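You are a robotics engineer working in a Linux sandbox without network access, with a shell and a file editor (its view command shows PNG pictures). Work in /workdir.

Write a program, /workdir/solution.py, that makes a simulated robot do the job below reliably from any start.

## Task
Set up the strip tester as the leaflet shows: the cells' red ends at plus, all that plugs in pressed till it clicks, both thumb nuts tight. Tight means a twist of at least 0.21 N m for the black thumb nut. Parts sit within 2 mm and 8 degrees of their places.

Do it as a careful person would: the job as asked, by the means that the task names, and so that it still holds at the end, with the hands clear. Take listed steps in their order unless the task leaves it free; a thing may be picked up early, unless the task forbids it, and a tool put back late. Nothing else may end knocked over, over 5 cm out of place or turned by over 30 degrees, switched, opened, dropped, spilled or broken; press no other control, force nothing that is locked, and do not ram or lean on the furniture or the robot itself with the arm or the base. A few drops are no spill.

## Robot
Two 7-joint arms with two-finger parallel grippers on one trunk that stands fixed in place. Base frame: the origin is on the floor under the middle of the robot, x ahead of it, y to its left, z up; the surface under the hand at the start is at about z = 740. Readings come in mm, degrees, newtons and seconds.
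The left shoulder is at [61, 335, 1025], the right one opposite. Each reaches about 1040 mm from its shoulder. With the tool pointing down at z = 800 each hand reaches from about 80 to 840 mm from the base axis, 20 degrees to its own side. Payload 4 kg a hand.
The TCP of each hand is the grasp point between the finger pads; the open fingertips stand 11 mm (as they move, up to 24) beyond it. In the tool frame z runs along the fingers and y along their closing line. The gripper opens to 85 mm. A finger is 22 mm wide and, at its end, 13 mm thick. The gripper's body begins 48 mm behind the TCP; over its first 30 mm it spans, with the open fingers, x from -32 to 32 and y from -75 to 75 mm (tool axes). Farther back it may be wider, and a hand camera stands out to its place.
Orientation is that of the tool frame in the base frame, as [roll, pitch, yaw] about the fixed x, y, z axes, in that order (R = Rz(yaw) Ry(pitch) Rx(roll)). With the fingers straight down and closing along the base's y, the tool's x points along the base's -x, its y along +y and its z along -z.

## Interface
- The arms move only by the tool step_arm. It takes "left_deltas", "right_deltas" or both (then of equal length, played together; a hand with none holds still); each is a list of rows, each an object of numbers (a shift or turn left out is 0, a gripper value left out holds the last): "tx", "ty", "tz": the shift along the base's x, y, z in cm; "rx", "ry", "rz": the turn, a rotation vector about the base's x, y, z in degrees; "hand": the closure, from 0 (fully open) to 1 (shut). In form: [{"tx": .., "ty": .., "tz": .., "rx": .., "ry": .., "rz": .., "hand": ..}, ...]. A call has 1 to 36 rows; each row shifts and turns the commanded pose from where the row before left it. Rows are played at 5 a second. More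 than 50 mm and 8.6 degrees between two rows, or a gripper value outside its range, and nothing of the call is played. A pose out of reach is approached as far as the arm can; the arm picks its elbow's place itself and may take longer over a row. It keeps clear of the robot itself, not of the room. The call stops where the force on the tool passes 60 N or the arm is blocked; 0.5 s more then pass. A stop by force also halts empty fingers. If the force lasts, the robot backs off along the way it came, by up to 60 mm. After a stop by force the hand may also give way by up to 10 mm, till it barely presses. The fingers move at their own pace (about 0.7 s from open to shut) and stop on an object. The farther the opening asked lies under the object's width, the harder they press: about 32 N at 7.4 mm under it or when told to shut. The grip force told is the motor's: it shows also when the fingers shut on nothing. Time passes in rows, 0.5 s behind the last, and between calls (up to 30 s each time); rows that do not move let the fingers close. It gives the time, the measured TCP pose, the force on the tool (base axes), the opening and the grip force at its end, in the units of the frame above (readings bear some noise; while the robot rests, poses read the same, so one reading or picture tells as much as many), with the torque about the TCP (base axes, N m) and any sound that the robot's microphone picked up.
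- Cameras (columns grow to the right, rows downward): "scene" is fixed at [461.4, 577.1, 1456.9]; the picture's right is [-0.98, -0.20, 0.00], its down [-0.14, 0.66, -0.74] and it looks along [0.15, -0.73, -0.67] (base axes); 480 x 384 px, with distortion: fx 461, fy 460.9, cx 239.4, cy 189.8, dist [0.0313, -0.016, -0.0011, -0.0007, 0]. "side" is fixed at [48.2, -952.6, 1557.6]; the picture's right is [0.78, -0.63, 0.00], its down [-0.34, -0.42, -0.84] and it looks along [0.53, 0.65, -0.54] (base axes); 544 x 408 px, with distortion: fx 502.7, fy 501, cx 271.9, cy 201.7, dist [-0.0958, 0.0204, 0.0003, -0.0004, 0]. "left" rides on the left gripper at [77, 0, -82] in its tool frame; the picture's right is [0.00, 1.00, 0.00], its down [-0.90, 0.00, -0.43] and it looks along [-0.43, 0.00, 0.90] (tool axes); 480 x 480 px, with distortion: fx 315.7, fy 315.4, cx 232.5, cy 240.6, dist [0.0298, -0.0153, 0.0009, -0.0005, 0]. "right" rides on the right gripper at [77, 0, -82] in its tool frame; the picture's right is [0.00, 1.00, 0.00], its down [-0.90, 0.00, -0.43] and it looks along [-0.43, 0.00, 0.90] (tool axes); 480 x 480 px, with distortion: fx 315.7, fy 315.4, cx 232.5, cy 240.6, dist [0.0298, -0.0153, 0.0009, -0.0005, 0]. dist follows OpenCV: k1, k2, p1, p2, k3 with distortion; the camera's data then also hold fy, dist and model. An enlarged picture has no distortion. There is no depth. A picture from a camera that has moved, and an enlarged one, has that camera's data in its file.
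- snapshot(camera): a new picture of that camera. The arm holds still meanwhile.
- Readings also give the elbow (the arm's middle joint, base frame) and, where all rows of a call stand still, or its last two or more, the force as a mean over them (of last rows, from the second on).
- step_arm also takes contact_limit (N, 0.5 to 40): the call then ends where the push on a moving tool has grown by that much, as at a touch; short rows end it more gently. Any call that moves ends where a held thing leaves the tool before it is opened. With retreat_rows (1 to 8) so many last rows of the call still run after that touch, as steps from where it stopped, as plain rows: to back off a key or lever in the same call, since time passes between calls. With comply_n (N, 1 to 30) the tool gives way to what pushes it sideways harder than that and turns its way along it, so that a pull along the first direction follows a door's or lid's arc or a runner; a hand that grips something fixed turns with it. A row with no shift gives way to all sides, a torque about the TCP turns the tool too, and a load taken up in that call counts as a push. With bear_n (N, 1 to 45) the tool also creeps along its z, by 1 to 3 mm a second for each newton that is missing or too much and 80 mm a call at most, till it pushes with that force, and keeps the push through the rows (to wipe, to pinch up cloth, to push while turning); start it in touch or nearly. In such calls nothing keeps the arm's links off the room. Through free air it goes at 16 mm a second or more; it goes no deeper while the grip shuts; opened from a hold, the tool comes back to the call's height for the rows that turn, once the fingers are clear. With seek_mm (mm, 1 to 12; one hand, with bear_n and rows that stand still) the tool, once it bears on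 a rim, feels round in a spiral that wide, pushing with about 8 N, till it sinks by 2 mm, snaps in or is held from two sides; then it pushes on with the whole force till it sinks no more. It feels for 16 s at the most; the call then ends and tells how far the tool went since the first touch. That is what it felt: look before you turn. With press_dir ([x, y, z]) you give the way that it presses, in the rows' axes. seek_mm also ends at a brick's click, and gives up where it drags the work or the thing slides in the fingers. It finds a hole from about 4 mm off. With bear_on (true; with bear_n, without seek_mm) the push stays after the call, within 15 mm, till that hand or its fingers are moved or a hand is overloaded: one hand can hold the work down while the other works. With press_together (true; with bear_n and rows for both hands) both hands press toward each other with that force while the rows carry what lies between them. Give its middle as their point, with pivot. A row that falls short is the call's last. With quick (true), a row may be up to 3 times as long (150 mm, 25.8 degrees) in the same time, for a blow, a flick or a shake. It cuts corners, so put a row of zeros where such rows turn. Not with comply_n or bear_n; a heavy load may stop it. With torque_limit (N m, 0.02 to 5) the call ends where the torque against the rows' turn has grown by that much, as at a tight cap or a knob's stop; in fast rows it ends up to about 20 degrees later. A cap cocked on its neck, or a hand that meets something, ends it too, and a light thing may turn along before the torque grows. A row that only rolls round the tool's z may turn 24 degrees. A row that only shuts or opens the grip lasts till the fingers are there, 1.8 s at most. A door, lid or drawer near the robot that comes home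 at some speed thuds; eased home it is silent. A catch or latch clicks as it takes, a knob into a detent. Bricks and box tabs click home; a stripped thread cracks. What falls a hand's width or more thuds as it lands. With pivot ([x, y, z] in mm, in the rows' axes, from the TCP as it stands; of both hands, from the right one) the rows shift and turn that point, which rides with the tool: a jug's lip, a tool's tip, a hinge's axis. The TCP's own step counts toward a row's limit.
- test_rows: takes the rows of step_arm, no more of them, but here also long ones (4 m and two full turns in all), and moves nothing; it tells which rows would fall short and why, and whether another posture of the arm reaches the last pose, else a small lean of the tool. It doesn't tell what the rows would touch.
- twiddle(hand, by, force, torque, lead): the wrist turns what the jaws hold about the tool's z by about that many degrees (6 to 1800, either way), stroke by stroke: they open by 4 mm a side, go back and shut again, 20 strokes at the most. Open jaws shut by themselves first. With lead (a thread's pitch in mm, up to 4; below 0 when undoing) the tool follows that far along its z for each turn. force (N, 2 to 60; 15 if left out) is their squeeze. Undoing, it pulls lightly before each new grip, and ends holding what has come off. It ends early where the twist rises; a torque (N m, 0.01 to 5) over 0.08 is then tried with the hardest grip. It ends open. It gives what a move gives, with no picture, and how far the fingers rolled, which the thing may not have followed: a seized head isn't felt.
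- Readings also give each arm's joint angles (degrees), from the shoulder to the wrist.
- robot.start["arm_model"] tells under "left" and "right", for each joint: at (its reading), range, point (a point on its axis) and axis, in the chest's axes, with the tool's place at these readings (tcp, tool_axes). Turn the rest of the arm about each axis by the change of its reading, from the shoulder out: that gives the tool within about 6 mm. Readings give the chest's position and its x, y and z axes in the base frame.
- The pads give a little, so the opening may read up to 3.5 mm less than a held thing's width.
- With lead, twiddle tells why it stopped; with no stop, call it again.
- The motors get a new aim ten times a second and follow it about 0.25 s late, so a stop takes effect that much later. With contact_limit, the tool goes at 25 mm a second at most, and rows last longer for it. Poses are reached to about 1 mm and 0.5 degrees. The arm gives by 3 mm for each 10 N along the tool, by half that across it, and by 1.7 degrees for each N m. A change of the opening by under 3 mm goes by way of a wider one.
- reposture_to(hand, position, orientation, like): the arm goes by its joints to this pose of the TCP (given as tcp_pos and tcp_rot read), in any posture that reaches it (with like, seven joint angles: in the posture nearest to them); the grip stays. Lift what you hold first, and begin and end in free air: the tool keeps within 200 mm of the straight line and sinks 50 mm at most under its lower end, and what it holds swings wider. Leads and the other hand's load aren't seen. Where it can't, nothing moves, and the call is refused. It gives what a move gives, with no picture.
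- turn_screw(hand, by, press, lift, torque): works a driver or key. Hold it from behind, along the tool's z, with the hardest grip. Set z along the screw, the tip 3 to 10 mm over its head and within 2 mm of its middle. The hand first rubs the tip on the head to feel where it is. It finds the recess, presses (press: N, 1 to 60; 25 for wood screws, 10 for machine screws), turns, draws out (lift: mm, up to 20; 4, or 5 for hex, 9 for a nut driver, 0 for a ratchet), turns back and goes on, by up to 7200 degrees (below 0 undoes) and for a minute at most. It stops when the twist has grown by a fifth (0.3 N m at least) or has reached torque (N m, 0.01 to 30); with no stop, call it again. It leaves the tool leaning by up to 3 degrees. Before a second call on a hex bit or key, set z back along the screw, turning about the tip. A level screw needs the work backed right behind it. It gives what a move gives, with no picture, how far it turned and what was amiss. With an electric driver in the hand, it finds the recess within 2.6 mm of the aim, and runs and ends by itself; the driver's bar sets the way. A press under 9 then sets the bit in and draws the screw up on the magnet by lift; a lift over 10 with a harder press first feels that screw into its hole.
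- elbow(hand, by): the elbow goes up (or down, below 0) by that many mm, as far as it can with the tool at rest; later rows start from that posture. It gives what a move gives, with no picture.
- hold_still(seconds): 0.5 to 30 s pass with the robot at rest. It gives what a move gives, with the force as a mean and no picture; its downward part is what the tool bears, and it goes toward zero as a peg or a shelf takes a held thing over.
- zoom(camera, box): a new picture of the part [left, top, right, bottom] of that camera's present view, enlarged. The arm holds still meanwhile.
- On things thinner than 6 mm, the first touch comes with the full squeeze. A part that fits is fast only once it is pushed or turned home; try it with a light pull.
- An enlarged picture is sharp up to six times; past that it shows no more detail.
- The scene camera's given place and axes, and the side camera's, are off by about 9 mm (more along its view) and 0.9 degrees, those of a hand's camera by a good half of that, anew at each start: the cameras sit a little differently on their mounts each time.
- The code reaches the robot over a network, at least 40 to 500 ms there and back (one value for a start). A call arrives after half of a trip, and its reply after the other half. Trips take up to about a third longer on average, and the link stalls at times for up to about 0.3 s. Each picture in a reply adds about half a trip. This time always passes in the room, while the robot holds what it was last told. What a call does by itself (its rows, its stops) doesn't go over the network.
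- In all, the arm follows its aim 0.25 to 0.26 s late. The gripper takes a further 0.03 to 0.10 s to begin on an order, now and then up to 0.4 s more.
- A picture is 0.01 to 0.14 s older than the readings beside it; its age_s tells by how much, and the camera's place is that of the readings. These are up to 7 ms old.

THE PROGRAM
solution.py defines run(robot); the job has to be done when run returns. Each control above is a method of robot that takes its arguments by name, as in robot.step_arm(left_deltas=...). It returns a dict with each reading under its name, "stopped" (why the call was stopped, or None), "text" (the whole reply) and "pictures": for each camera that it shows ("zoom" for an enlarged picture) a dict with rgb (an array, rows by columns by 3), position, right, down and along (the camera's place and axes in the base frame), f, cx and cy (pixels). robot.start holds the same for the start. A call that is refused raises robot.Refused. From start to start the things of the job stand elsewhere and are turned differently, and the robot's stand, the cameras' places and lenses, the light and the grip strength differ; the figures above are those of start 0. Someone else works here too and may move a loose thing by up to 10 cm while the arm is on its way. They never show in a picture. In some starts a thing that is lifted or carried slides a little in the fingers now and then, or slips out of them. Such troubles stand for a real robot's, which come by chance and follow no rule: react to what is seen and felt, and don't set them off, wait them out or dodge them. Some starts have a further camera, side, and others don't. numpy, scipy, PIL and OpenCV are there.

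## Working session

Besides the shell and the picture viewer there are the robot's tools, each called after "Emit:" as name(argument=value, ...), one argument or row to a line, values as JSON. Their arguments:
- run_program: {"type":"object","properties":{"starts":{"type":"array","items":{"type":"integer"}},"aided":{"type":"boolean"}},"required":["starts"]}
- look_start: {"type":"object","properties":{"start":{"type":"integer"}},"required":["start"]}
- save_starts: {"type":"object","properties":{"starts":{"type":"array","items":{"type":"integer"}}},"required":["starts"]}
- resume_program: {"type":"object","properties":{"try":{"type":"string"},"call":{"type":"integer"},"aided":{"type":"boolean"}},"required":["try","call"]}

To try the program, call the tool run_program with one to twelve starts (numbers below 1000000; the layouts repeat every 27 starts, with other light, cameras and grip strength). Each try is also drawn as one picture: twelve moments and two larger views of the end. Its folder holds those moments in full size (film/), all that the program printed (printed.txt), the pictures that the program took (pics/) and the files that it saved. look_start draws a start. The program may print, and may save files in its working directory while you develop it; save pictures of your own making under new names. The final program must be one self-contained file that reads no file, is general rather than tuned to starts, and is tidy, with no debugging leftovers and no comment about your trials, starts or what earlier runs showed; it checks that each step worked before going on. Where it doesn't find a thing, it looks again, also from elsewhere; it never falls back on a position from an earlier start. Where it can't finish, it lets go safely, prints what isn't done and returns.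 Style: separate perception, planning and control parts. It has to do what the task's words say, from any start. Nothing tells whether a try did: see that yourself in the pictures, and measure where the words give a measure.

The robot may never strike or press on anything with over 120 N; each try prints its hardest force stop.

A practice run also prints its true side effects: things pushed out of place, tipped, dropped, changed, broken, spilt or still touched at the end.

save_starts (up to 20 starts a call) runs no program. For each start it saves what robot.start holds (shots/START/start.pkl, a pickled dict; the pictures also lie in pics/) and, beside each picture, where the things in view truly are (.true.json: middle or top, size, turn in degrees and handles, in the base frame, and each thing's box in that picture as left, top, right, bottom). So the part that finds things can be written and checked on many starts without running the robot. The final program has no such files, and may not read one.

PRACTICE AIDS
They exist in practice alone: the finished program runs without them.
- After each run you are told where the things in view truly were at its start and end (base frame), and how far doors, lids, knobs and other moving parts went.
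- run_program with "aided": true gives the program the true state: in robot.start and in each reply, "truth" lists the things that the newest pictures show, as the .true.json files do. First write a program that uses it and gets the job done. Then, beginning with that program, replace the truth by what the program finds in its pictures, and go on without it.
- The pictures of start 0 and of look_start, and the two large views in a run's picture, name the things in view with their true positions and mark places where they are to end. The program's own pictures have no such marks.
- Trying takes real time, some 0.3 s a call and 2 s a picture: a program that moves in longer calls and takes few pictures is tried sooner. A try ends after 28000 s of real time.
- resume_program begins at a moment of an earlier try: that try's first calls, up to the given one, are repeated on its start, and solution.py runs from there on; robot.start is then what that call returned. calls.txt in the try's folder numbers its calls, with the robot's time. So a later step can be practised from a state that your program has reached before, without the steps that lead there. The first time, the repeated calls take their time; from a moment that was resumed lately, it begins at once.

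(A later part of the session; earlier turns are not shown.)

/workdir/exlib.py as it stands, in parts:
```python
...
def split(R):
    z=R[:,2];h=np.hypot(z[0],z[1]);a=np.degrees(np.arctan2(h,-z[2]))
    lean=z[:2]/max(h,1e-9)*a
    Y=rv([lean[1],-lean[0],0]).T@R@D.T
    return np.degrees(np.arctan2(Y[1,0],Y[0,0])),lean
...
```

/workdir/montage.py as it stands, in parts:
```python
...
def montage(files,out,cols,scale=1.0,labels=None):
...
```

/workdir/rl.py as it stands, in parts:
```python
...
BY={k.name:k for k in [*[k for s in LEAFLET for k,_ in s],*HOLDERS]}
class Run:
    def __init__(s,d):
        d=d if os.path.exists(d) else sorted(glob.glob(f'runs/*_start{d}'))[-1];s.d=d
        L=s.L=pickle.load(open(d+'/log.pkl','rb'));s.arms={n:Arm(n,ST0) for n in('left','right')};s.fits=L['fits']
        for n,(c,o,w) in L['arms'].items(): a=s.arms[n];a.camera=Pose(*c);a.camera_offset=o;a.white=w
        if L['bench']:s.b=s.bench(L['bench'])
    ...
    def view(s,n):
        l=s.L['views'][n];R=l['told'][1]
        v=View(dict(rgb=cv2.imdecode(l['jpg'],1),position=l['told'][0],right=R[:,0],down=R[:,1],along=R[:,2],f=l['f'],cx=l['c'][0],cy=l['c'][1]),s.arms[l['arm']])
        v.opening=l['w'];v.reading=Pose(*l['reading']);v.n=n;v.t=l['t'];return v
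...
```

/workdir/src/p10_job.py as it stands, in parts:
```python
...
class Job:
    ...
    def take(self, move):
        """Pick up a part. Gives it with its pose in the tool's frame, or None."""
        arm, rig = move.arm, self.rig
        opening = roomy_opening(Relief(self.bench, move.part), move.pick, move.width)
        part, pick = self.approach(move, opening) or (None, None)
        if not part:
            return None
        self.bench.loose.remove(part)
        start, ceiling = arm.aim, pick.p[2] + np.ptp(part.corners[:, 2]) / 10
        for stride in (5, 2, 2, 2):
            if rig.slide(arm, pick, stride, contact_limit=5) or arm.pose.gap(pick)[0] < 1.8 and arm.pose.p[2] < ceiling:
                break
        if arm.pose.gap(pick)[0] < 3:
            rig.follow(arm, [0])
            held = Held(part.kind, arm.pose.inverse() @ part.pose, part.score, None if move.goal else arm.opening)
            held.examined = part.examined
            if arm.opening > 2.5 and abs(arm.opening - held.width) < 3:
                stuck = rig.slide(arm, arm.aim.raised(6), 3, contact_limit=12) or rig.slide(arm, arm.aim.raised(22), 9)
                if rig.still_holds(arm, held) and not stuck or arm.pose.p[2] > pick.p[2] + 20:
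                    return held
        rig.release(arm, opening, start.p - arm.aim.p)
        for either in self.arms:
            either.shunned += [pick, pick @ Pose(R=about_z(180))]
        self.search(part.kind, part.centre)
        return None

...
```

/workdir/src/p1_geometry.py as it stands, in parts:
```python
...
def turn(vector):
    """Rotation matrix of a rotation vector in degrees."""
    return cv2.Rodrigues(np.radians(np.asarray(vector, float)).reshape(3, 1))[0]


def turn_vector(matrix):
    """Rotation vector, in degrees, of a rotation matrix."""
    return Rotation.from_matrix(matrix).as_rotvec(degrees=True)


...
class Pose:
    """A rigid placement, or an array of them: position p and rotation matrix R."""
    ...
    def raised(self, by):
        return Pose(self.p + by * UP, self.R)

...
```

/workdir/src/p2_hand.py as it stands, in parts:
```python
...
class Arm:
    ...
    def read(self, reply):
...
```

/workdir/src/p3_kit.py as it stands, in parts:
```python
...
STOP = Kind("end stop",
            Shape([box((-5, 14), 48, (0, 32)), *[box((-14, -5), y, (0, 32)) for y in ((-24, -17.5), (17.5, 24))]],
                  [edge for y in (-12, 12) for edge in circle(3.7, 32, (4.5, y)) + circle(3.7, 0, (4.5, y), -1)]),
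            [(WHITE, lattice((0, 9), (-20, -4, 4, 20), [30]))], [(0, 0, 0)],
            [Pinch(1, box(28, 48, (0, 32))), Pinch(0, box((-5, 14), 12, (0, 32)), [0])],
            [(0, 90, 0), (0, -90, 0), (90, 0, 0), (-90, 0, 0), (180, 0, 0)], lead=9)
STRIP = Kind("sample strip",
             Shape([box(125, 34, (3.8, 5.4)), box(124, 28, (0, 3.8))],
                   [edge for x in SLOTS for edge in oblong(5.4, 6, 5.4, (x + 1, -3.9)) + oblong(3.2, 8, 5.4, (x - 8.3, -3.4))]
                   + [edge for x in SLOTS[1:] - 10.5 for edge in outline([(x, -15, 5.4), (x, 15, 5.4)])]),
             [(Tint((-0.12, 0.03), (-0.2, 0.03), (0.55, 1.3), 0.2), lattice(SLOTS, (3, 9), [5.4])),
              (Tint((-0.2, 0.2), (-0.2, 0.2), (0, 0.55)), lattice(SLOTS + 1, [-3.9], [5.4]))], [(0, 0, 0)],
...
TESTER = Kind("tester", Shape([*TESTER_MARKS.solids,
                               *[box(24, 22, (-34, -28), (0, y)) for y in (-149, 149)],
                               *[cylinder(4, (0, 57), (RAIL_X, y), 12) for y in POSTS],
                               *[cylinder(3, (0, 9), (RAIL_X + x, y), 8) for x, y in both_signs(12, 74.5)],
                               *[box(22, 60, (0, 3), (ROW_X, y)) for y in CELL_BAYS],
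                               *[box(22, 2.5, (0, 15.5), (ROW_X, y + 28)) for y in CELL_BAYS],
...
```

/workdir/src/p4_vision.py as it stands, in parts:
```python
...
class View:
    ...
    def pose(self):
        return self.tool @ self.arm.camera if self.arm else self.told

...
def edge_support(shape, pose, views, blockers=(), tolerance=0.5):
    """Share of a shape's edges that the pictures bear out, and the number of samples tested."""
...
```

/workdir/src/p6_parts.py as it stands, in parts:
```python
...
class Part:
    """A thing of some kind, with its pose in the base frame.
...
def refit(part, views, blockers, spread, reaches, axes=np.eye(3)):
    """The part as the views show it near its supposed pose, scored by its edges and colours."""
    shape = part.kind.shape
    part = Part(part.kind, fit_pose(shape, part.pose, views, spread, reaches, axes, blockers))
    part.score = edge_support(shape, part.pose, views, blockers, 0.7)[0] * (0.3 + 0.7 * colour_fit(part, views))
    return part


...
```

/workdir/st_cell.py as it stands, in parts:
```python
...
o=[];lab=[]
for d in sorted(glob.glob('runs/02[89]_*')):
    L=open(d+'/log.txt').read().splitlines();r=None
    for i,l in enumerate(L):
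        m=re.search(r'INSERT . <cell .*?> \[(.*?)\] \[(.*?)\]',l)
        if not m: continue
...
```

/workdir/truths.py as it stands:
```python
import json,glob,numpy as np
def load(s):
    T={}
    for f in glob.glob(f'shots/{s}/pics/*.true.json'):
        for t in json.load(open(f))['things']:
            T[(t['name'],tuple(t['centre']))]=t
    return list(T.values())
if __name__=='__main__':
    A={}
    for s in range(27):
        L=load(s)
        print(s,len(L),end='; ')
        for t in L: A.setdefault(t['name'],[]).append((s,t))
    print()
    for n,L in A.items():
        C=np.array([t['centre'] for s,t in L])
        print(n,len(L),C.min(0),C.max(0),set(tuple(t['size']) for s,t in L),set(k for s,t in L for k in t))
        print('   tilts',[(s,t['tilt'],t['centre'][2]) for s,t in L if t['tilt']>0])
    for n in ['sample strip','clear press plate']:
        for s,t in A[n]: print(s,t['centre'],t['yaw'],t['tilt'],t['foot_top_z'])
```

Emit:
run_program(
  starts=[368,370,372,355],
)

```text
start 368: the program ran to its end; ended at 802 s after 312 calls; force stops 0; side effects: none; picture: runs/030_start368/film.png
truly, at the start (base frame, mm): white end stop middle [694.0, 380.0, 756.0], turned -82.0 degrees; spacer sleeve middle [518.0, -149.0, 756.0], turned -117.0 degrees; white end stop middle [505.0, 300.0, 756.0], turned 10.0 degrees; spacer sleeve middle [734.0, -187.0, 756.0], turned 114.0 degrees; sample strip middle [585.0, 35.0, 755.0], turned -90.0 degrees; clear press plate middle [585.0, 250.0, 756.0], turned -90.0 degrees; brown probe block middle [637.0, 227.0, 752.0], turned -167.0 degrees; brown probe block middle [636.0, 113.0, 752.0], turned -159.0 degrees; brown probe block middle [461.0, -10.0, 752.0], turned 128.0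 degrees; brown probe block middle [523.0, -96.0, 752.0], turned -180.0 degrees; brown probe block middle [673.0, 453.0, 752.0], turned 143.0 degrees; brown probe block middle [472.0, 128.0, 752.0], turned -17.0 degrees; black thumb nut middle [774.0, -70.0, 747.0], turned -27.0 degrees; black thumb nut middle [709.0, -129.0, 747.0], turned 147.0 degrees; teal round cell middle [500.0, 56.0, 747.0], turned 87.0 degrees; teal round cell middle [642.0, -52.0, 747.0], turned -138.0 degrees
truly, at the end (base frame, mm): white end stop middle [760.0, 179.0, 790.0], turned 90.0 degrees; spacer sleeve middle [759.0, 214.0, 790.0], turned -117.0 degrees; white end stop middle [759.0, 41.0, 790.0], turned -90.0 degrees; spacer sleeve middle [759.0, 6.0, 790.0], turned 99.0 degrees; sample strip middle [759.0, 111.0, 803.0], turned -90.0 degrees; clear press plate middle [759.0, 110.0, 811.0], turned -90.0 degrees; brown probe block middle [759.0, 141.0, 788.0], turned 90.0 degrees; brown probe block middle [759.0, 162.0, 788.0], turned -90.0 degrees; brown probe block middle [759.0, 78.0, 788.0], turned 90.0 degrees; brown probe block middle [759.0, 120.0, 788.0], turned 89.0 degrees; brown probe block middle [759.0, 57.0, 788.0], turned 90.0 degrees; brown probe block middle [759.0, 99.0, 788.0], turned 90.0 degrees; black thumb nut middle [774.0, -70.0, 747.0], turned -27.0 degrees; black thumb nut middle [709.0, -129.0, 747.0], turned 147.0 degrees; teal round cell middle [500.0, 56.0, 747.0], turned 87.0 degrees; teal round cell middle [642.0, -52.0, 747.0], turned -138.0 degrees
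Stopped: no way to fit the next thumb nut was found. Not done: thumb nut (not fitted), thumb nut (not fitted), cell (not fitted), cell (not fitted), fuse (not fitted), relay (not fitted), green lamp (not fitted), red lamp (not fitted).
fitted 12 t 801.7 MB 284 cpu 256

start 370: the program ran to its end; ended at 428 s after 221 calls; force stops 0; side effects: none; picture: runs/030_start370/film.png
truly, at the start (base frame, mm): white end stop middle [517.0, 278.0, 756.0], turned 162.0 degrees; spacer sleeve middle [660.0, -84.0, 756.0], turned 107.0 degrees; white end stop middle [770.0, 366.0, 756.0], turned 66.0 degrees; spacer sleeve middle [471.0, -162.0, 756.0], turned 48.0 degrees; sample strip middle [583.0, 13.0, 755.0], turned -123.0 degrees; clear press plate middle [585.0, 250.0, 756.0], turned -90.0 degrees; brown probe block middle [689.0, 299.0, 752.0], turned 172.0 degrees; brown probe block middle [509.0, 197.0, 752.0], turned -62.0 degrees; brown probe block middle [454.0, 197.0, 752.0], turned -98.0 degrees; brown probe block middle [682.0, 351.0, 752.0], turned 96.0 degrees; brown probe block middle [510.0, 133.0, 752.0], turned -62.0 degrees; brown probe block middle [453.0, -42.0, 752.0], turned 168.0 degrees; black thumb nut middle [716.0, -146.0, 747.0], turned -102.0 degrees; black thumb nut middle [772.0, -155.0, 747.0], turned 26.0 degrees; teal round cell middle [543.0, -158.0, 749.0], turned 80.0 degrees; teal round cell middle [600.0, -105.0, 751.0], turned -90.0 degrees
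truly, at the end (base frame, mm): white end stop middle [759.0, 179.0, 790.0], turned 90.0 degrees; spacer sleeve middle [759.0, 213.0, 790.0], turned 106.0 degrees; white end stop middle [759.0, 41.0, 790.0], turned -91.0 degrees; spacer sleeve middle [759.0, 5.0, 790.0], turned 80.0 degrees; sample strip middle [760.0, 110.0, 803.0], turned -90.0 degrees; clear press plate middle [759.0, 110.0, 811.0], turned -90.0 degrees; brown probe block middle [759.0, 163.0, 788.0], turned -90.0 degrees; brown probe block middle [759.0, 121.0, 788.0], turned 91.0 degrees; brown probe block middle [759.0, 142.0, 788.0], turned -90.0 degrees; brown probe block middle [759.0, 57.0, 788.0], turned 90.0 degrees; brown probe block middle [759.0, 78.0, 788.0], turned -90.0 degrees; brown probe block middle [759.0, 99.0, 788.0], turned 90.0 degrees; black thumb nut middle [716.0, -146.0, 747.0], turned -102.0 degrees; black thumb nut middle [772.0, -155.0, 747.0], turned 26.0 degrees; teal round cell middle [543.0, -158.0, 749.0], turned 80.0 degrees; teal round cell middle [600.0, -105.0, 751.0], turned -90.0 degrees
Stopped: no way to fit the next thumb nut was found. Not done: thumb nut (not fitted), thumb nut (not fitted), cell (not fitted), cell (not fitted), fuse (not fitted), relay (not fitted), green lamp (not fitted), red lamp (not fitted).
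fitted 12 t 427.8 MB 272 cpu 123

start 372: the program ran to its end; ended at 555 s after 243 calls; force stops 0; side effects: none; picture: runs/030_start372/film.png
truly, at the start (base frame, mm): white end stop middle [759.0, 266.0, 756.0], turned -16.0 degrees; spacer sleeve middle [859.0, -230.0, 756.0], turned -88.0 degrees; white end stop middle [696.0, 212.0, 756.0], turned 108.0 degrees; spacer sleeve middle [532.0, -62.0, 756.0], turned -69.0 degrees; sample strip middle [585.0, -65.0, 755.0], turned -90.0 degrees; clear press plate middle [598.0, 136.0, 756.0], turned -85.0 degrees; brown probe block middle [469.0, -67.0, 752.0], turned -151.0 degrees; brown probe block middle [478.0, 76.0, 752.0], turned -89.0 degrees; brown probe block middle [699.0, 350.0, 752.0], turned -64.0 degrees; brown probe block middle [490.0, 249.0, 752.0], turned -83.0 degrees; brown probe block middle [533.0, 298.0, 752.0], turned 180.0 degrees; brown probe block middle [531.0, 78.0, 752.0], turned -110.0 degrees; black thumb nut middle [756.0, -189.0, 747.0], turned 82.0 degrees; black thumb nut middle [816.0, -230.0, 747.0], turned -63.0 degrees; teal round cell middle [519.0, -130.0, 747.0], turned 30.0 degrees; teal round cell middle [600.0, -205.0, 751.0], turned -90.0 degrees
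truly, at the end (base frame, mm): white end stop middle [759.0, -59.0, 790.0], turned -90.0 degrees; spacer sleeve middle [759.0, -94.0, 790.0], turned -30.0 degrees; white end stop middle [759.0, 78.0, 790.0], turned 90.0 degrees; spacer sleeve middle [759.0, 114.0, 790.0], turned -56.0 degrees; sample strip middle [760.0, 9.0, 806.0], turned -90.0 degrees; clear press plate middle [759.0, 11.0, 814.0], turned -90.0 degrees; brown probe block middle [759.0, -1.0, 788.0], turned 90.0 degrees; brown probe block middle [759.0, -43.0, 788.0], turned -90.0 degrees; brown probe block middle [759.0, 20.0, 788.0], turned -90.0 degrees; brown probe block middle [759.0, -22.0, 788.0], turned -90.0 degrees; brown probe block middle [759.0, 62.0, 788.0], turned -90.0 degrees; brown probe block middle [759.0, 41.0, 788.0], turned 90.0 degrees; black thumb nut middle [756.0, -189.0, 747.0], turned 82.0 degrees; black thumb nut middle [816.0, -230.0, 747.0], turned -63.0 degrees; teal round cell middle [519.0, -130.0, 747.0], turned 30.0 degrees; teal round cell middle [600.0, -205.0, 751.0], turned -90.0 degrees
Stopped: no way to fit the next thumb nut was found. Not done: thumb nut (not fitted), thumb nut (not fitted), cell (not fitted), cell (not fitted), fuse (not fitted), relay (not fitted), green lamp (not fitted), red lamp (not fitted).
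fitted 12 t 555.1 MB 284 cpu 135

start 355: the program ran to its end; ended at 625 s after 261 calls; force stops 0; side effects: none; picture: runs/030_start355/film.png
truly, at the start (base frame, mm): white end stop middle [418.0, 40.0, 756.0], turned 139.0 degrees; spacer sleeve middle [633.0, -254.0, 756.0], turned 92.0 degrees; white end stop middle [673.0, 264.0, 756.0], turned -53.0 degrees; spacer sleeve middle [538.0, -51.0, 756.0], turned -69.0 degrees; sample strip middle [483.0, -61.0, 755.0], turned -90.0 degrees; clear press plate middle [485.0, 150.0, 756.0], turned -90.0 degrees; brown probe block middle [410.0, 247.0, 752.0], turned -56.0 degrees; brown probe block middle [544.0, 234.0, 752.0], turned -67.0 degrees; brown probe block middle [600.0, 284.0, 752.0], turned -51.0 degrees; brown probe block middle [421.0, 109.0, 752.0], turned 148.0 degrees; brown probe block middle [372.0, 112.0, 752.0], turned -90.0 degrees; brown probe block middle [603.0, 197.0, 752.0], turned 55.0 degrees; black thumb nut middle [692.0, -217.0, 747.0], turned 4.0 degrees; black thumb nut middle [781.0, -233.0, 747.0], turned 176.0 degrees; teal round cell middle [389.0, -194.0, 747.0], turned 138.0 degrees; teal round cell middle [620.0, -185.0, 747.0], turned 103.0 degrees
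truly, at the end (base frame, mm): white end stop middle [660.0, 79.0, 790.0], turned 90.0 degrees; spacer sleeve middle [659.0, -95.0, 790.0], turned 49.0 degrees; white end stop middle [659.0, -60.0, 790.0], turned -90.0 degrees; spacer sleeve middle [660.0, 114.0, 790.0], turned -159.0 degrees; sample strip middle [660.0, 9.0, 803.0], turned -90.0 degrees; clear press plate middle [659.0, 11.0, 811.0], turned -90.0 degrees; brown probe block middle [659.0, 62.0, 788.0], turned -89.0 degrees; brown probe block middle [659.0, -43.0, 788.0], turned -90.0 degrees; brown probe block middle [659.0, -1.0, 788.0], turned -90.0 degrees; brown probe block middle [659.0, 20.0, 788.0], turned 90.0 degrees; brown probe block middle [659.0, 41.0, 788.0], turned -90.0 degrees; brown probe block middle [659.0, -22.0, 788.0], turned 90.0 degrees; black thumb nut middle [692.0, -217.0, 747.0], turned 4.0 degrees; black thumb nut middle [781.0, -233.0, 747.0], turned 176.0 degrees; teal round cell middle [389.0, -194.0, 747.0], turned 138.0 degrees; teal round cell middle [620.0, -185.0, 747.0], turned 103.0 degrees
Stopped: no way to fit the next thumb nut was found. Not done: thumb nut (not fitted), thumb nut (not fitted), cell (not fitted), cell (not fitted), fuse (not fitted), relay (not fitted), green lamp (not fitted), red lamp (not fitted).
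fitted 12 t 624.7 MB 285 cpu 167
```

```bash
cd /workdir && grep -n 'strip\|plate' runs/030_start372/log.txt | cut -c1-170 | grep -v find
```

```text
216: 389.7 TAKE <move 5.8 L <sample strip [585.3 -64.9 754.0] t0 h-90 s0.76> pick [585.5 -53.0 774.9] y90 l[  0 -30] w34 to [759.0   9.6 800.0] fit>
218: 396.4  ~ sight sample strip v46 s0.91 c1.00 [-0.1 -0.1 -0.0][-0.0 -0.0 -0.0]
225: 406.4 take -> <sample strip [ 0.2  0.9 23.8] t150 h0 s0.91>
226: 406.4 FIT L <sample strip [ 0.2  0.9 23.8] t150 h0 s0.91> [759.0   9.6 800.0]
228: 409.9  ~ inhand sample strip v47 s0.78 [-0.4 -0.1  0.3][-0.2  0.3  0.2]
229: 409.9  INSERT L <sample strip [-0.2 -0.1 24.2] t150 h0 s0.78> [758.8  21.5 823.8] [759.0   9.6 800.0]
235: 419.9  ~ sight sample strip v48 s0.75 c1.00 [1.0 0.4 0.0][-0.0  0.0  0.1]
281: 490.9 TAKE <move 5.2 L <press plate [599.1 135.7 753.9] t4 h95 s0.72> pick [598.2 161.9 772.7] y96 l[ -1 -31] w48 to [759.3  10.4 811.0] fit>
286: 501.0  ~ sight press plate v55 s0.91 c1.00 [-1.2  0.8 -0.0][ 0.0 -0.0  0.1]
292: 510.1 take -> <press plate [13.1  1.4 29.1] t150 h180 s0.91>
293: 510.1 FIT L <press plate [13.1  1.4 29.1] t150 h180 s0.91> [759.3  10.4 811.0]
295: 514.2  ~ inhand press plate v56 s0.85 [ 1.3 -0.4 -1.0][-0.1 -1.2  0.2]
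296: 514.2  INSERT L <press plate [14.4 -0.4 28.1] t149 h-180 s0.85> [758.8  37.2 827.6] [759.3  10.4 811.0]
303: 527.6  ~ inhand press plate v57 s0.95 [ 0.3 -0.4 -0.1][-0.1  0.5  0.2]
304: 527.6  INSERT L <press plate [14.7 -0.4 28.0] t149 h-180 s0.95> [758.7  37.3 827.7] [759.3  10.4 811.0]
310: 537.7  ~ sight press plate v58 s0.91 c1.00 [ 0.1  1.1 -0.0][-0.0  0.0  0.3]
```

```bash
cd /workdir && sed -n '216,236p;293,312p' runs/030_start372/log.txt | sed -E 's/stopped in row ([0-9]+) \((left|right) hand\):/r\1/; s/contact_limit/cl/; s/ +/ /g; s/\[ /[/g' | cut -c1-200; cat sf.py; S=420 C=3 python3 sf.py 372:46,47,48,56,57,58
```

```text
 389.7 TAKE <move 5.8 L <sample strip [585.3 -64.9 754.0] t0 h-90 s0.76> pick [585.5 -53.0 774.9] y90 l[0 -30] w34 to [759.0 9.6 800.0] fit>
 396.4 . travel L 6 [583.3 -23.1 851.4] y90 l[0 -30] e [-2.6 0.1 -0.5] 0.3 F [0.1 -0.3 -0.4] T [0 3 -4] w52.6/0 sw8 16,48,-9,79,-30,46,89 
 396.4 ~ sight sample strip v46 s0.91 c1.00 [-0.1 -0.1 -0.0][-0.0 -0.0 -0.0]
 399.0 . travel L 4 [586.0 -53.8 805.2] y90 l[0 -30] e [0.4 -0.7 0.1] 0.3 F [0.8 -0.3 0.3] T [-2 3 2] w52.6/0 sw8 18,54,-10,77,-31,42,89 
 401.2 . slide L 7 [586.4 -53.7 776.0] y90 l[0 -30] e [1.0 -0.6 1.1] 0.3 F [-0.6 0.9 0.0] T [0 -2 3] w52.6/0 sw10 cl=5 
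 402.2 . slide L 1 [586.3 -53.8 774.6] y90 l[0 -30] e [0.9 -0.7 -0.3] 0.3 F [0.1 -0.6 0.1] T [0 -2 1] w52.6/0 sw10 cl=5 
 403.5 . take L 1 [586.2 -53.0 774.6] y90 l[0 -30] e [0.4 0.4 -0.2] 0.4 F [0.3 0.0 -0.7] T [-3 -3 -2] w33.8/27 sw10 
 404.9 . slide L 3 [585.8 -53.2 780.9] y90 l[0 -30] e [-0.1 0.0 0.2] 0.2 F [0.0 0.1 -0.9] T [-3 -1 0] w33.8/27 sw9 cl=12 
 406.4 . slide L 3 [584.7 -53.2 803.7] y90 l[0 -30] e [-1.2 0.0 0.9] 0.1 F [-0.5 0.0 0.0] T [-2 2 -4] w33.8/27 sw9 
 406.4 take -> <sample strip [0.2 0.9 23.8] t150 h0 s0.91>
 406.4 FIT L <sample strip [0.2 0.9 23.8] t150 h0 s0.91> [759.0 9.6 800.0]
 409.9 . travel L 10 [758.8 21.7 846.1] y90 l[-1 -30] e [-0.2 -0.0 -1.1] 0.5 F [0.4 -0.3 -0.6] T [-1 0 2] w33.8/26 sw10 12,74,-5,21,-25,80,81 
 409.9 ~ inhand sample strip v47 s0.78 [-0.4 -0.1 0.3][-0.2 0.3 0.2]
 409.9 INSERT L <sample strip [-0.2 -0.1 24.2] t150 h0 s0.78> [758.8 21.5 823.8] [759.0 9.6 800.0]
 413.6 . slide L 4 [759.6 21.6 834.4] y90 l[0 -30] e [0.8 0.1 0.6] 0.2 F [0.3 -0.1 0.4] T [-2 1 1] w33.8/27 sw9 cl=4 
 415.9 . lower L 6 [759.8 21.4 825.2] y90 l[0 -30] e [1.0 -0.1 4.4] 0.1 F [0.6 0.0 1.1] T [-7 1 0] w33.8/27 sw9 cl=4 STOP:r6 TOUCH
 415.9 insert -> True
 417.6 . release L 3 [758.4 22.0 840.4] y90 l[0 -30] e [-1.4 0.6 0.2] 0.1 F [-0.4 0.8 -0.9] T [-1 -1 -1] w51.9/0 sw9 
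 419.9 . travel L 5 [757.5 51.8 900.1] y90 l[0 -30] e [-1.1 0.6 -0.8] 0.1 F [0.6 0.3 0.5] T [0 2 1] w51.9/0 sw8 9,69,-6,22,-24,83,81 
 419.9 ~ sight sample strip v48 s0.75 c1.00 [1.0 0.4 0.0][-0.0 0.0 0.1]
 419.9 plan#9 3.7s
 510.1 FIT L <press plate [13.1 1.4 29.1] t150 h180 s0.91> [759.3 10.4 811.0]
 514.2 . travel L 11 [758.5 33.8 873.2] y90 l[0 -30] e [-0.8 -2.5 1.5] 0.2 F [0.4 1.3 -0.5] T [-3 -2 -1] w48.5/27 sw3 11,71,-1,22,-28,81,81 
 514.2 ~ inhand press plate v56 s0.85 [1.3 -0.4 -1.0][-0.1 -1.2 0.2]
 514.2 INSERT L <press plate [14.4 -0.4 28.1] t149 h-180 s0.85> [758.8 37.2 827.6] [759.3 10.4 811.0]
 517.8 . slide L 5 [758.8 37.6 855.7] y90 l[0 -31] e [0.0 0.4 0.1] 0.2 F [0.5 -0.3 -1.4] T [4 0 1] w48.5/27 sw3 cl=4 
 521.3 . lower L 14 [759.2 37.3 830.9] y90 l[0 -32] e [0.4 0.1 6.3] 0.4 F [-2.8 -0.6 0.9] T [-15 3 -23] w48.5/27 sw5 cl=4 STOP:r14 TOUCH
 523.5 . slide L 8 [758.8 37.6 830.8] y90 l[0 -31] e [-2.2 -0.1 11.8] 0.3 F [0.1 -0.9 0.0] T [-5 -3 -22] w48.5/27 sw8 cl=7 STOP:r7 TOUCH
 523.5 insert -> False
 526.1 . slide L 8 [759.2 37.3 870.4] y90 l[0 -31] e [0.4 0.1 0.8] 0.2 F [0.0 -0.2 -1.2] T [1 3 4] w48.5/26 sw6 
 527.6 . travel L 2 [759.3 37.4 870.0] y90 l[0 -31] e [0.0 0.2 0.4] 0.4 F [0.5 -0.7 -1.1] T [2 -1 -3] w48.5/27 sw5 10,71,-3,24,-28,80,82 
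 527.6 ~ inhand press plate v57 s0.95 [0.3 -0.4 -0.1][-0.1 0.5 0.2]
 527.6 INSERT L <press plate [14.7 -0.4 28.0] t149 h-180 s0.95> [758.7 37.3 827.7] [759.3 10.4 811.0]
 529.9 . slide L 4 [758.6 37.8 855.5] y90 l[0 -31] e [-0.1 0.5 -0.2] 0.4 F [0.0 0.2 -0.9] T [6 2 -1] w48.5/27 sw3 cl=4 
 533.7 . lower L 14 [758.6 37.2 830.0] y90 l[0 -31] e [-0.1 -0.1 5.3] 0.5 F [-0.7 0.6 0.5] T [1 4 0] w48.5/27 sw5 cl=4 STOP:r14 TOUCH
 533.7 insert -> True
 535.5 . release L 3 [759.0 37.1 845.0] y90 l[0 -30] e [0.5 -0.1 0.0] 0.5 F [-0.3 0.1 -0.2] T [0 2 0] w66.8/0 sw5 
 537.7 . travel L 5 [760.3 66.5 906.0] y90 l[0 -30] e [1.7 -1.3 1.7] 0.2 F [0.4 0.0 0.5] T [2 1 3] w66.8/0 sw4 8,69,-3,22,-27,85,82 
 537.7 ~ sight press plate v58 s0.91 c1.00 [0.1 1.1 -0.0][-0.0 0.0 0.3]
 537.7 FLIP goal
 537.7 plan#12 12.1s
exec(open('rl.py').read())
# sf.py START:v,v,... START:h3 ...
o=[];lab=[];S=int(os.environ.get('S',280))
for a in sys.argv[1:]:
    d,items=a.split(':');r=Run(d)
    for it in items.split(','):
        if it[0]=='h':
            ps=r.hunt_pics(int(it[1:]),size=S);o+=ps;lab+=[f'{d} {it}']*len(ps)
        elif it[0]=='r':
            o.append(cv2.resize((255*(r.view(int(it[1:])).rgb[:,:,::-1]/255.)**.75).astype('u1'),(S,S),interpolation=cv2.INTER_AREA));lab.append(f'{d} {it}')
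        else:
            f=[f for f in r.fits if f['v'][0]==int(it)][-1];v=r.view(int(it))
            o.append(cv2.resize(overlay(v,[(BY[f['kind']].shape,Pose(*f['b']))]),(S,S),interpolation=cv2.INTER_AREA));lab.append(f"{d} v{it} {f['by'][:6]} {f['s']:.2f}")
montage(o,'v/a.png',int(os.environ.get('C',5)),1,lab)
```

View /workdir/v/a.png

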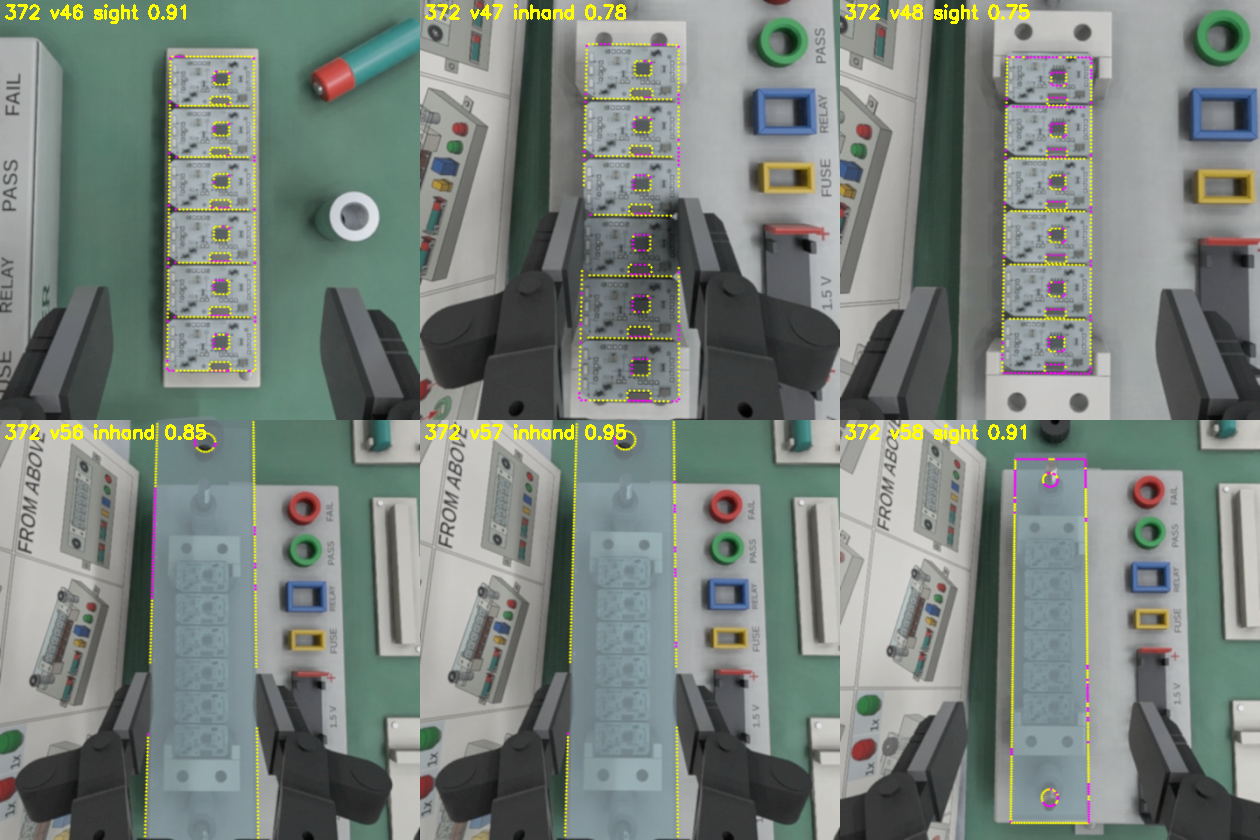

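```bash
cd /workdir && export OMP_NUM_THREADS=1 OPENBLAS_NUM_THREADS=1 && cat > t_strip3.py <<'EOF'
exec(open('rl.py').read())
import re
for d in sorted(glob.glob('runs/02[89]_*')+glob.glob('runs/03*')):
    if not os.path.exists(d+'/log.pkl'): continue
    r=Run(d);L=open(d+'/log.txt').read().splitlines()
    out=[]
    for kind in ('sample strip','press plate'):
        i=[k for k,l in enumerate(L) if 'INSERT' in l and kind in l]
        if not i: continue
        n=len(i);i=i[-1];j=next(k for k in range(i,len(L)) if 'insert ->' in L[k])
        num=lambda s:np.array(s.split(),float)
        tool=num(re.findall(r'\[(.*?)\]',L[i])[1]);b=re.findall(r'\[(.*?)\]',L[j-1]);p=num(b[0])
        f=[f for f in r.fits if f['kind']==kind and f['step']=='inspect'][-1];v=r.view(f['v'][0]);a=Pose(*f['a']);K=BY[kind]
        bl=[t.placed for t in r.b.solid if t.kind in (TESTER,STOP)]
        res=[]
        for up,tilt in ((0,0),(3,2.75),(3,-2.75)):
            q=refit(Part(K,a.raised(up)@Pose(R=turn([0,tilt*(1 if K is STRIP else .5),0]))),[v],bl,[1.5,1.5,0,0,0,2],(2,1.2,.8));res.append(edge_support(K.shape,q.pose,[v],bl,.35)[0])
        out.append(f"{kind[-5:]} n{n} rows{j-i-1} d{(p-tool).round(1)} l{b[1].split()} T{num(b[4]).astype(int)} s{f['s']:.2f} {np.round(res,2)}")
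    print(d[5:8],d[14:],*out)
EOF
python3 t_strip3.py | sed -E "s/'//g; s/ +/ /g; s/\[ /[/g"
```

```text
028 299 strip n1 rows2 d[0.6 0. -0.2] l[1, 20] T[2 2 0] s0.87 [0.77 0.62 0.64] plate n1 rows2 d[-0.2 0.2 0. ] l[0, 30] T[23 -1 -9] s0.95 [0.85 0.53 0.56]
028 300 strip n1 rows2 d[0.1 -0.9 0.5] l[0, 0] T[-2 1 -1] s0.80 [0.74 0.52 0.67] plate n1 rows2 d[-0.6 0.4 -0.6] l[0, 0] T[-4 -1 -3] s0.91 [0.7 0.41 0.62]
028 309 strip n1 rows2 d[0.1 -0.9 0.1] l[0, 0] T[-1 0 -3] s0.88 [0.76 0.54 0.57] plate n1 rows2 d[-0.8 0.9 -0.6] l[0, 0] T[1 -3 2] s0.84 [0.67 0.4 0.61]
028 312 strip n1 rows2 d[0.2 0.4 0.7] l[1, -11] T[6 -3 0] s0.88 [0.79 0.54 0.6 ] plate n1 rows2 d[-0.1 0.6 -0.3] l[0, -20] T[1 1 2] s0.93 [0.82 0.43 0.65]
028 313 strip n1 rows2 d[0.2 -0.5 0.5] l[0, 0] T[1 2 0] s0.82 [0.76 0.71 0.53] plate n1 rows2 d[0.6 -0.1 -0.4] l[0, 0] T[-20 -3 0] s0.91 [0.81 0.4 0.55]
028 315 strip n1 rows2 d[0.3 -0.4 -0.3] l[0, 0] T[-6 -3 -2] s0.85 [0.76 0.54 0.62] plate n1 rows2 d[0.4 -1. -0.9] l[0, 0] T[-26 -4 -2] s0.88 [0.77 0.43 0.62]
028 319 strip n1 rows2 d[0.7 -0.2 0.3] l[0, 0] T[-6 0 2] s0.88 [0.72 0.51 0.54] plate n1 rows2 d[0.4 0.6 -1.3] l[0, -20] T[5 -9 -1] s0.89 [0.83 0.53 0.45]
028 320 strip n1 rows4 d[0.7 -0.9 0.7] l[0, 30] T[0 0 -2] s0.82 [0.62 0.51 0.51] plate n1 rows2 d[0. 0.1 -0.8] l[0, 10] T[7 1 -1] s0.83 [0.73 0.57 0.41]
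028 321 strip n1 rows2 d[-0.3 0.4 -0.1] l[0, 0] T[5 3 1] s0.87 [0.8 0.7 0.52] plate n1 rows3 d[-0.1 1.7 -2.3] l[0, 11] T[5 -1 -123] s0.68 [0.57 0.41 0.56]
028 322 strip n1 rows4 d[-1. -1.6 -0.3] l[0, -20] T[-6 1 -1] s0.82 [0.68 0.55 0.49] plate n1 rows2 d[-0.8 0.7 -0.9] l[0, 10] T[-2 -5 1] s0.94 [0.81 0.45 0.57]
028 323 strip n1 rows2 d[0.3 0. -0.6] l[0, 0] T[-3 -1 2] s0.82 [0.73 0.52 0.66] plate n1 rows2 d[-0.2 0.7 -0.9] l[0, -10] T[-1 -4 -5] s0.93 [0.79 0.57 0.43]
028 344 strip n1 rows2 d[0.2 -1. -1.2] l[0, -10] T[-16 4 -3] s0.82 [0.7 0.56 0.49] plate n1 rows2 d[-0.2 0.7 -0.8] l[0, 20] T[5 0 -1] s0.81 [0.76 0.47 0.52]
029 324 strip n1 rows2 d[-0.2 0.1 1.4] l[6, 29] T[4 -1 2] s0.91 [0.78 0.54 0.62] plate n1 rows3 d[0. 2.3 -1.9] l[8, 30] T[-14 13 140] s0.87 [0.8 0.53 0.59]
029 325 strip n1 rows2 d[0.3 0.8 1.2] l[1, -11] T[9 1 -4] s0.87 [0.75 0.6 0.67] plate n1 rows2 d[0. -0.2 1. ] l[0, -19] T[1 3 4] s0.96 [0.91 0.47 0.65]
029 328 strip n1 rows2 d[0.3 -0.9 -0.1] l[0, 0] T[-1 -2 -1] s0.74 [0.7 0.44 0.4 ] plate n1 rows2 d[0.1 -0.1 -0.3] l[0, 10] T[7 -4 1] s0.91 [0.84 0.45 0.56]
029 329 strip n1 rows2 d[-0.1 -0.7 -0.8] l[0, 0] T[-3 -3 -2] s0.91 [0.77 0.67 0.49] plate n1 rows2 d[0.1 0.6 -0.8] l[0, 10] T[-6 -3 2] s0.87 [0.71 0.41 0.55]
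029 330 strip n1 rows2 d[-0.1 0.1 -0.9] l[0, -9] T[-5 0 -1] s0.89 [0.76 0.53 0.53] plate n1 rows2 d[0. -0.1 -0.9] l[0, 0] T[4 3 -1] s0.90 [0.8 0.53 0.41]
029 331 strip n1 rows2 d[0.9 0.9 -0.2] l[1, 0] T[-3 1 -3] s0.87 [0.73 0.41 0.55] plate n1 rows3 d[-0.8 0.9 -0.7] l[0, 0] T[-1 5 0] s0.88 [0.63 0.46 0.57]
029 332 strip n1 rows2 d[1.3 0. -0.2] l[0, 10] T[-3 -3 1] s0.88 [0.74 0.54 0.43] plate n1 rows2 d[-0.2 0.1 -0.1] l[0, 10] T[8 -7 0] s0.88 [0.79 0.63 0.44]
029 333 strip n1 rows2 d[0.3 0.7 1.8] l[0, 1] T[2 -2 0] s0.83 [0.73 0.53 0.58] plate n1 rows2 d[0.7 -0.5 0.6] l[0, 0] T[1 0 -13] s0.91 [0.8 0.65 0.44]
029 334 strip n1 rows2 d[0.9 -0.7 -0.2] l[1, 21] T[3 2 -2] s0.88 [0.79 0.62 0.59] plate n1 rows3 d[0.6 0.6 1.6] l[0, 30] T[-19 -7 14] s0.85 [0.74 0.57 0.54]
029 335 strip n1 rows2 d[0.1 -0.2 -0.3] l[0, 21] T[0 2 -3] s0.88 [0.78 0.51 0.46] plate n1 rows2 d[0.9 0.4 0.2] l[0, 30] T[-12 -3 -2] s0.97 [0.88 0.58 0.46]
029 337 strip n1 rows2 d[0.9 0.9 1.2] l[0, -10] T[17 7 2] s0.93 [0.78 0.48 0.58] plate n1 rows2 d[-0.3 1. -0.6] l[0, 20] T[16 -7 -7] s0.86 [0.66 0.49 0.5 ]
029 338 strip n1 rows2 d[-0.3 0.2 -0.3] l[0, -10] T[-7 -2 -2] s0.82 [0.74 0.56 0.61] plate n1 rows2 d[0.1 -0.7 -1.1] l[0, -20] T[4 -4 1] s0.86 [0.7 0.5 0.4]
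030 355 strip n1 rows2 d[0.5 0. -0.5] l[1, 0] T[-1 0 -1] s0.83 [0.71 0.49 0.54] plate n1 rows3 d[-0.6 -0.6 -2. ] l[2, 10] T[-8 1 34] s0.85 [0.71 0.47 0.57]
030 368 strip n1 rows2 d[1.6 0.6 -0.3] l[0, -10] T[-5 -2 -4] s0.84 [0.81 0.53 0.54] plate n1 rows2 d[-0.8 0.6 -0.9] l[0, -21] T[11 0 5] s0.90 [0.82 0.54 0.44]
030 370 strip n1 rows2 d[0.9 0. -0.3] l[0, -20] T[-9 4 -2] s0.86 [0.74 0.57 0.62] plate n1 rows2 d[-0.2 -0.3 0. ] l[0, -20] T[9 -4 0] s0.84 [0.7 0.46 0.49]
030 372 strip n1 rows2 d[1. -0.1 1.4] l[0, -30] T[-7 1 0] s0.75 [0.58 0.64 0.62] plate n2 rows2 d[-0.1 -0.1 2.3] l[0, -31] T[1 4 0] s0.91 [0.74 0.75 0.55]
```

```bash
cd /workdir && export OMP_NUM_THREADS=1 OPENBLAS_NUM_THREADS=1 && cat > t_strip4.py <<'EOF'
exec(open('rl.py').read())
r=Run('372');f=[f for f in r.fits if f['kind']=='sample strip' and f['step']=='inspect'][-1];a=Pose(*f['a'])
print([(n,l['by'],round(l['t'])) for n,l in enumerate(r.L['views']) if n>47])
bl=[t.placed for t in r.b.solid if t.kind in (TESTER,STOP)]
v=r.view(48)
for up,rv in ((0,(0,0,0)),(3,(0,2.75,0)),(3,(0,-2.75,0)),(3,(10,0,0)),(3,(-10,0,0)),(3,(0,0,0))):
    q=refit(Part(STRIP,a.raised(up)@Pose(R=turn(rv))),[v],bl,[1.5,1.5,1.5,2,4,2],(2,1.2,.8));print(up,rv,q.centre,turn_vector(q.pose.R@a.R.T),round(q.score,2),round(edge_support(STRIP.shape,q.pose,[v],bl,.35)[0],2))
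o=[cv2.resize((255*(r.view(k).rgb[:,:,::-1]/255.)**.9).astype('u1'),(700,700),interpolation=cv2.INTER_CUBIC) for k in (48,51)]
montage(o,'v/a.png',2,1,['48','51'])
EOF
python3 t_strip4.py; grep -h '~ verify sample strip' runs/02[6-9]_*/log.txt | cut -c1-110
```

```text
[(48, 'sight', 420), (49, 'sight', 427), (50, 'bring', 439), (51, 'sight', 453), (52, 'sight', 464), (53, 'bring', 478), (54, 'sight', 491), (55, 'sight', 501), (56, 'bring', 514), (57, 'bring', 528), (58, 'sight', 538)]
0 (0, 0, 0) [759.94  10.1  804.02] [-2.86  1.12 -0.04] 0.81 0.7
3 (0, 2.75, 0) [760.03   9.39 806.28] [ 3.23  1.8  -0.21] 0.83 0.64
3 (0, -2.75, 0) [759.9   10.06 805.2 ] [-4.66  2.69 -0.08] 0.88 0.65
3 (10, 0, 0) [758.92   9.98 806.48] [ -0.34 -11.19   0.29] 0.59 0.39
3 (-10, 0, 0) [759.77  10.08 806.45] [-1.74  8.77 -0.1 ] 0.89 0.72
3 (0, 0, 0) [759.85  10.19 805.63] [-1.34  4.22 -0.03] 0.88 0.72
 773.8   ~ verify sample strip v95 s0.90 c1.00 [0.7 0.1 0.4][-0.0  1.2  0.2]
1414.1   ~ verify sample strip v176 s0.14 c0.00 [ 0.1  0.1 -0.6][-1.0 -2.2  0.0]
 434.6   ~ verify sample strip v48 s0.16 c0.00 [ 0.6 -0.1 -1.1][-0.5 -1.7 -0.1]
 853.0   ~ verify sample strip v115 s0.87 c1.00 [-0.1  0.3 -0.3][0.3 0.8 0.5]
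 801.0   ~ verify sample strip v95 s0.88 c1.00 [ 1.0 -0.1 -0.2][ 0.2  0.1 -0.1]
```

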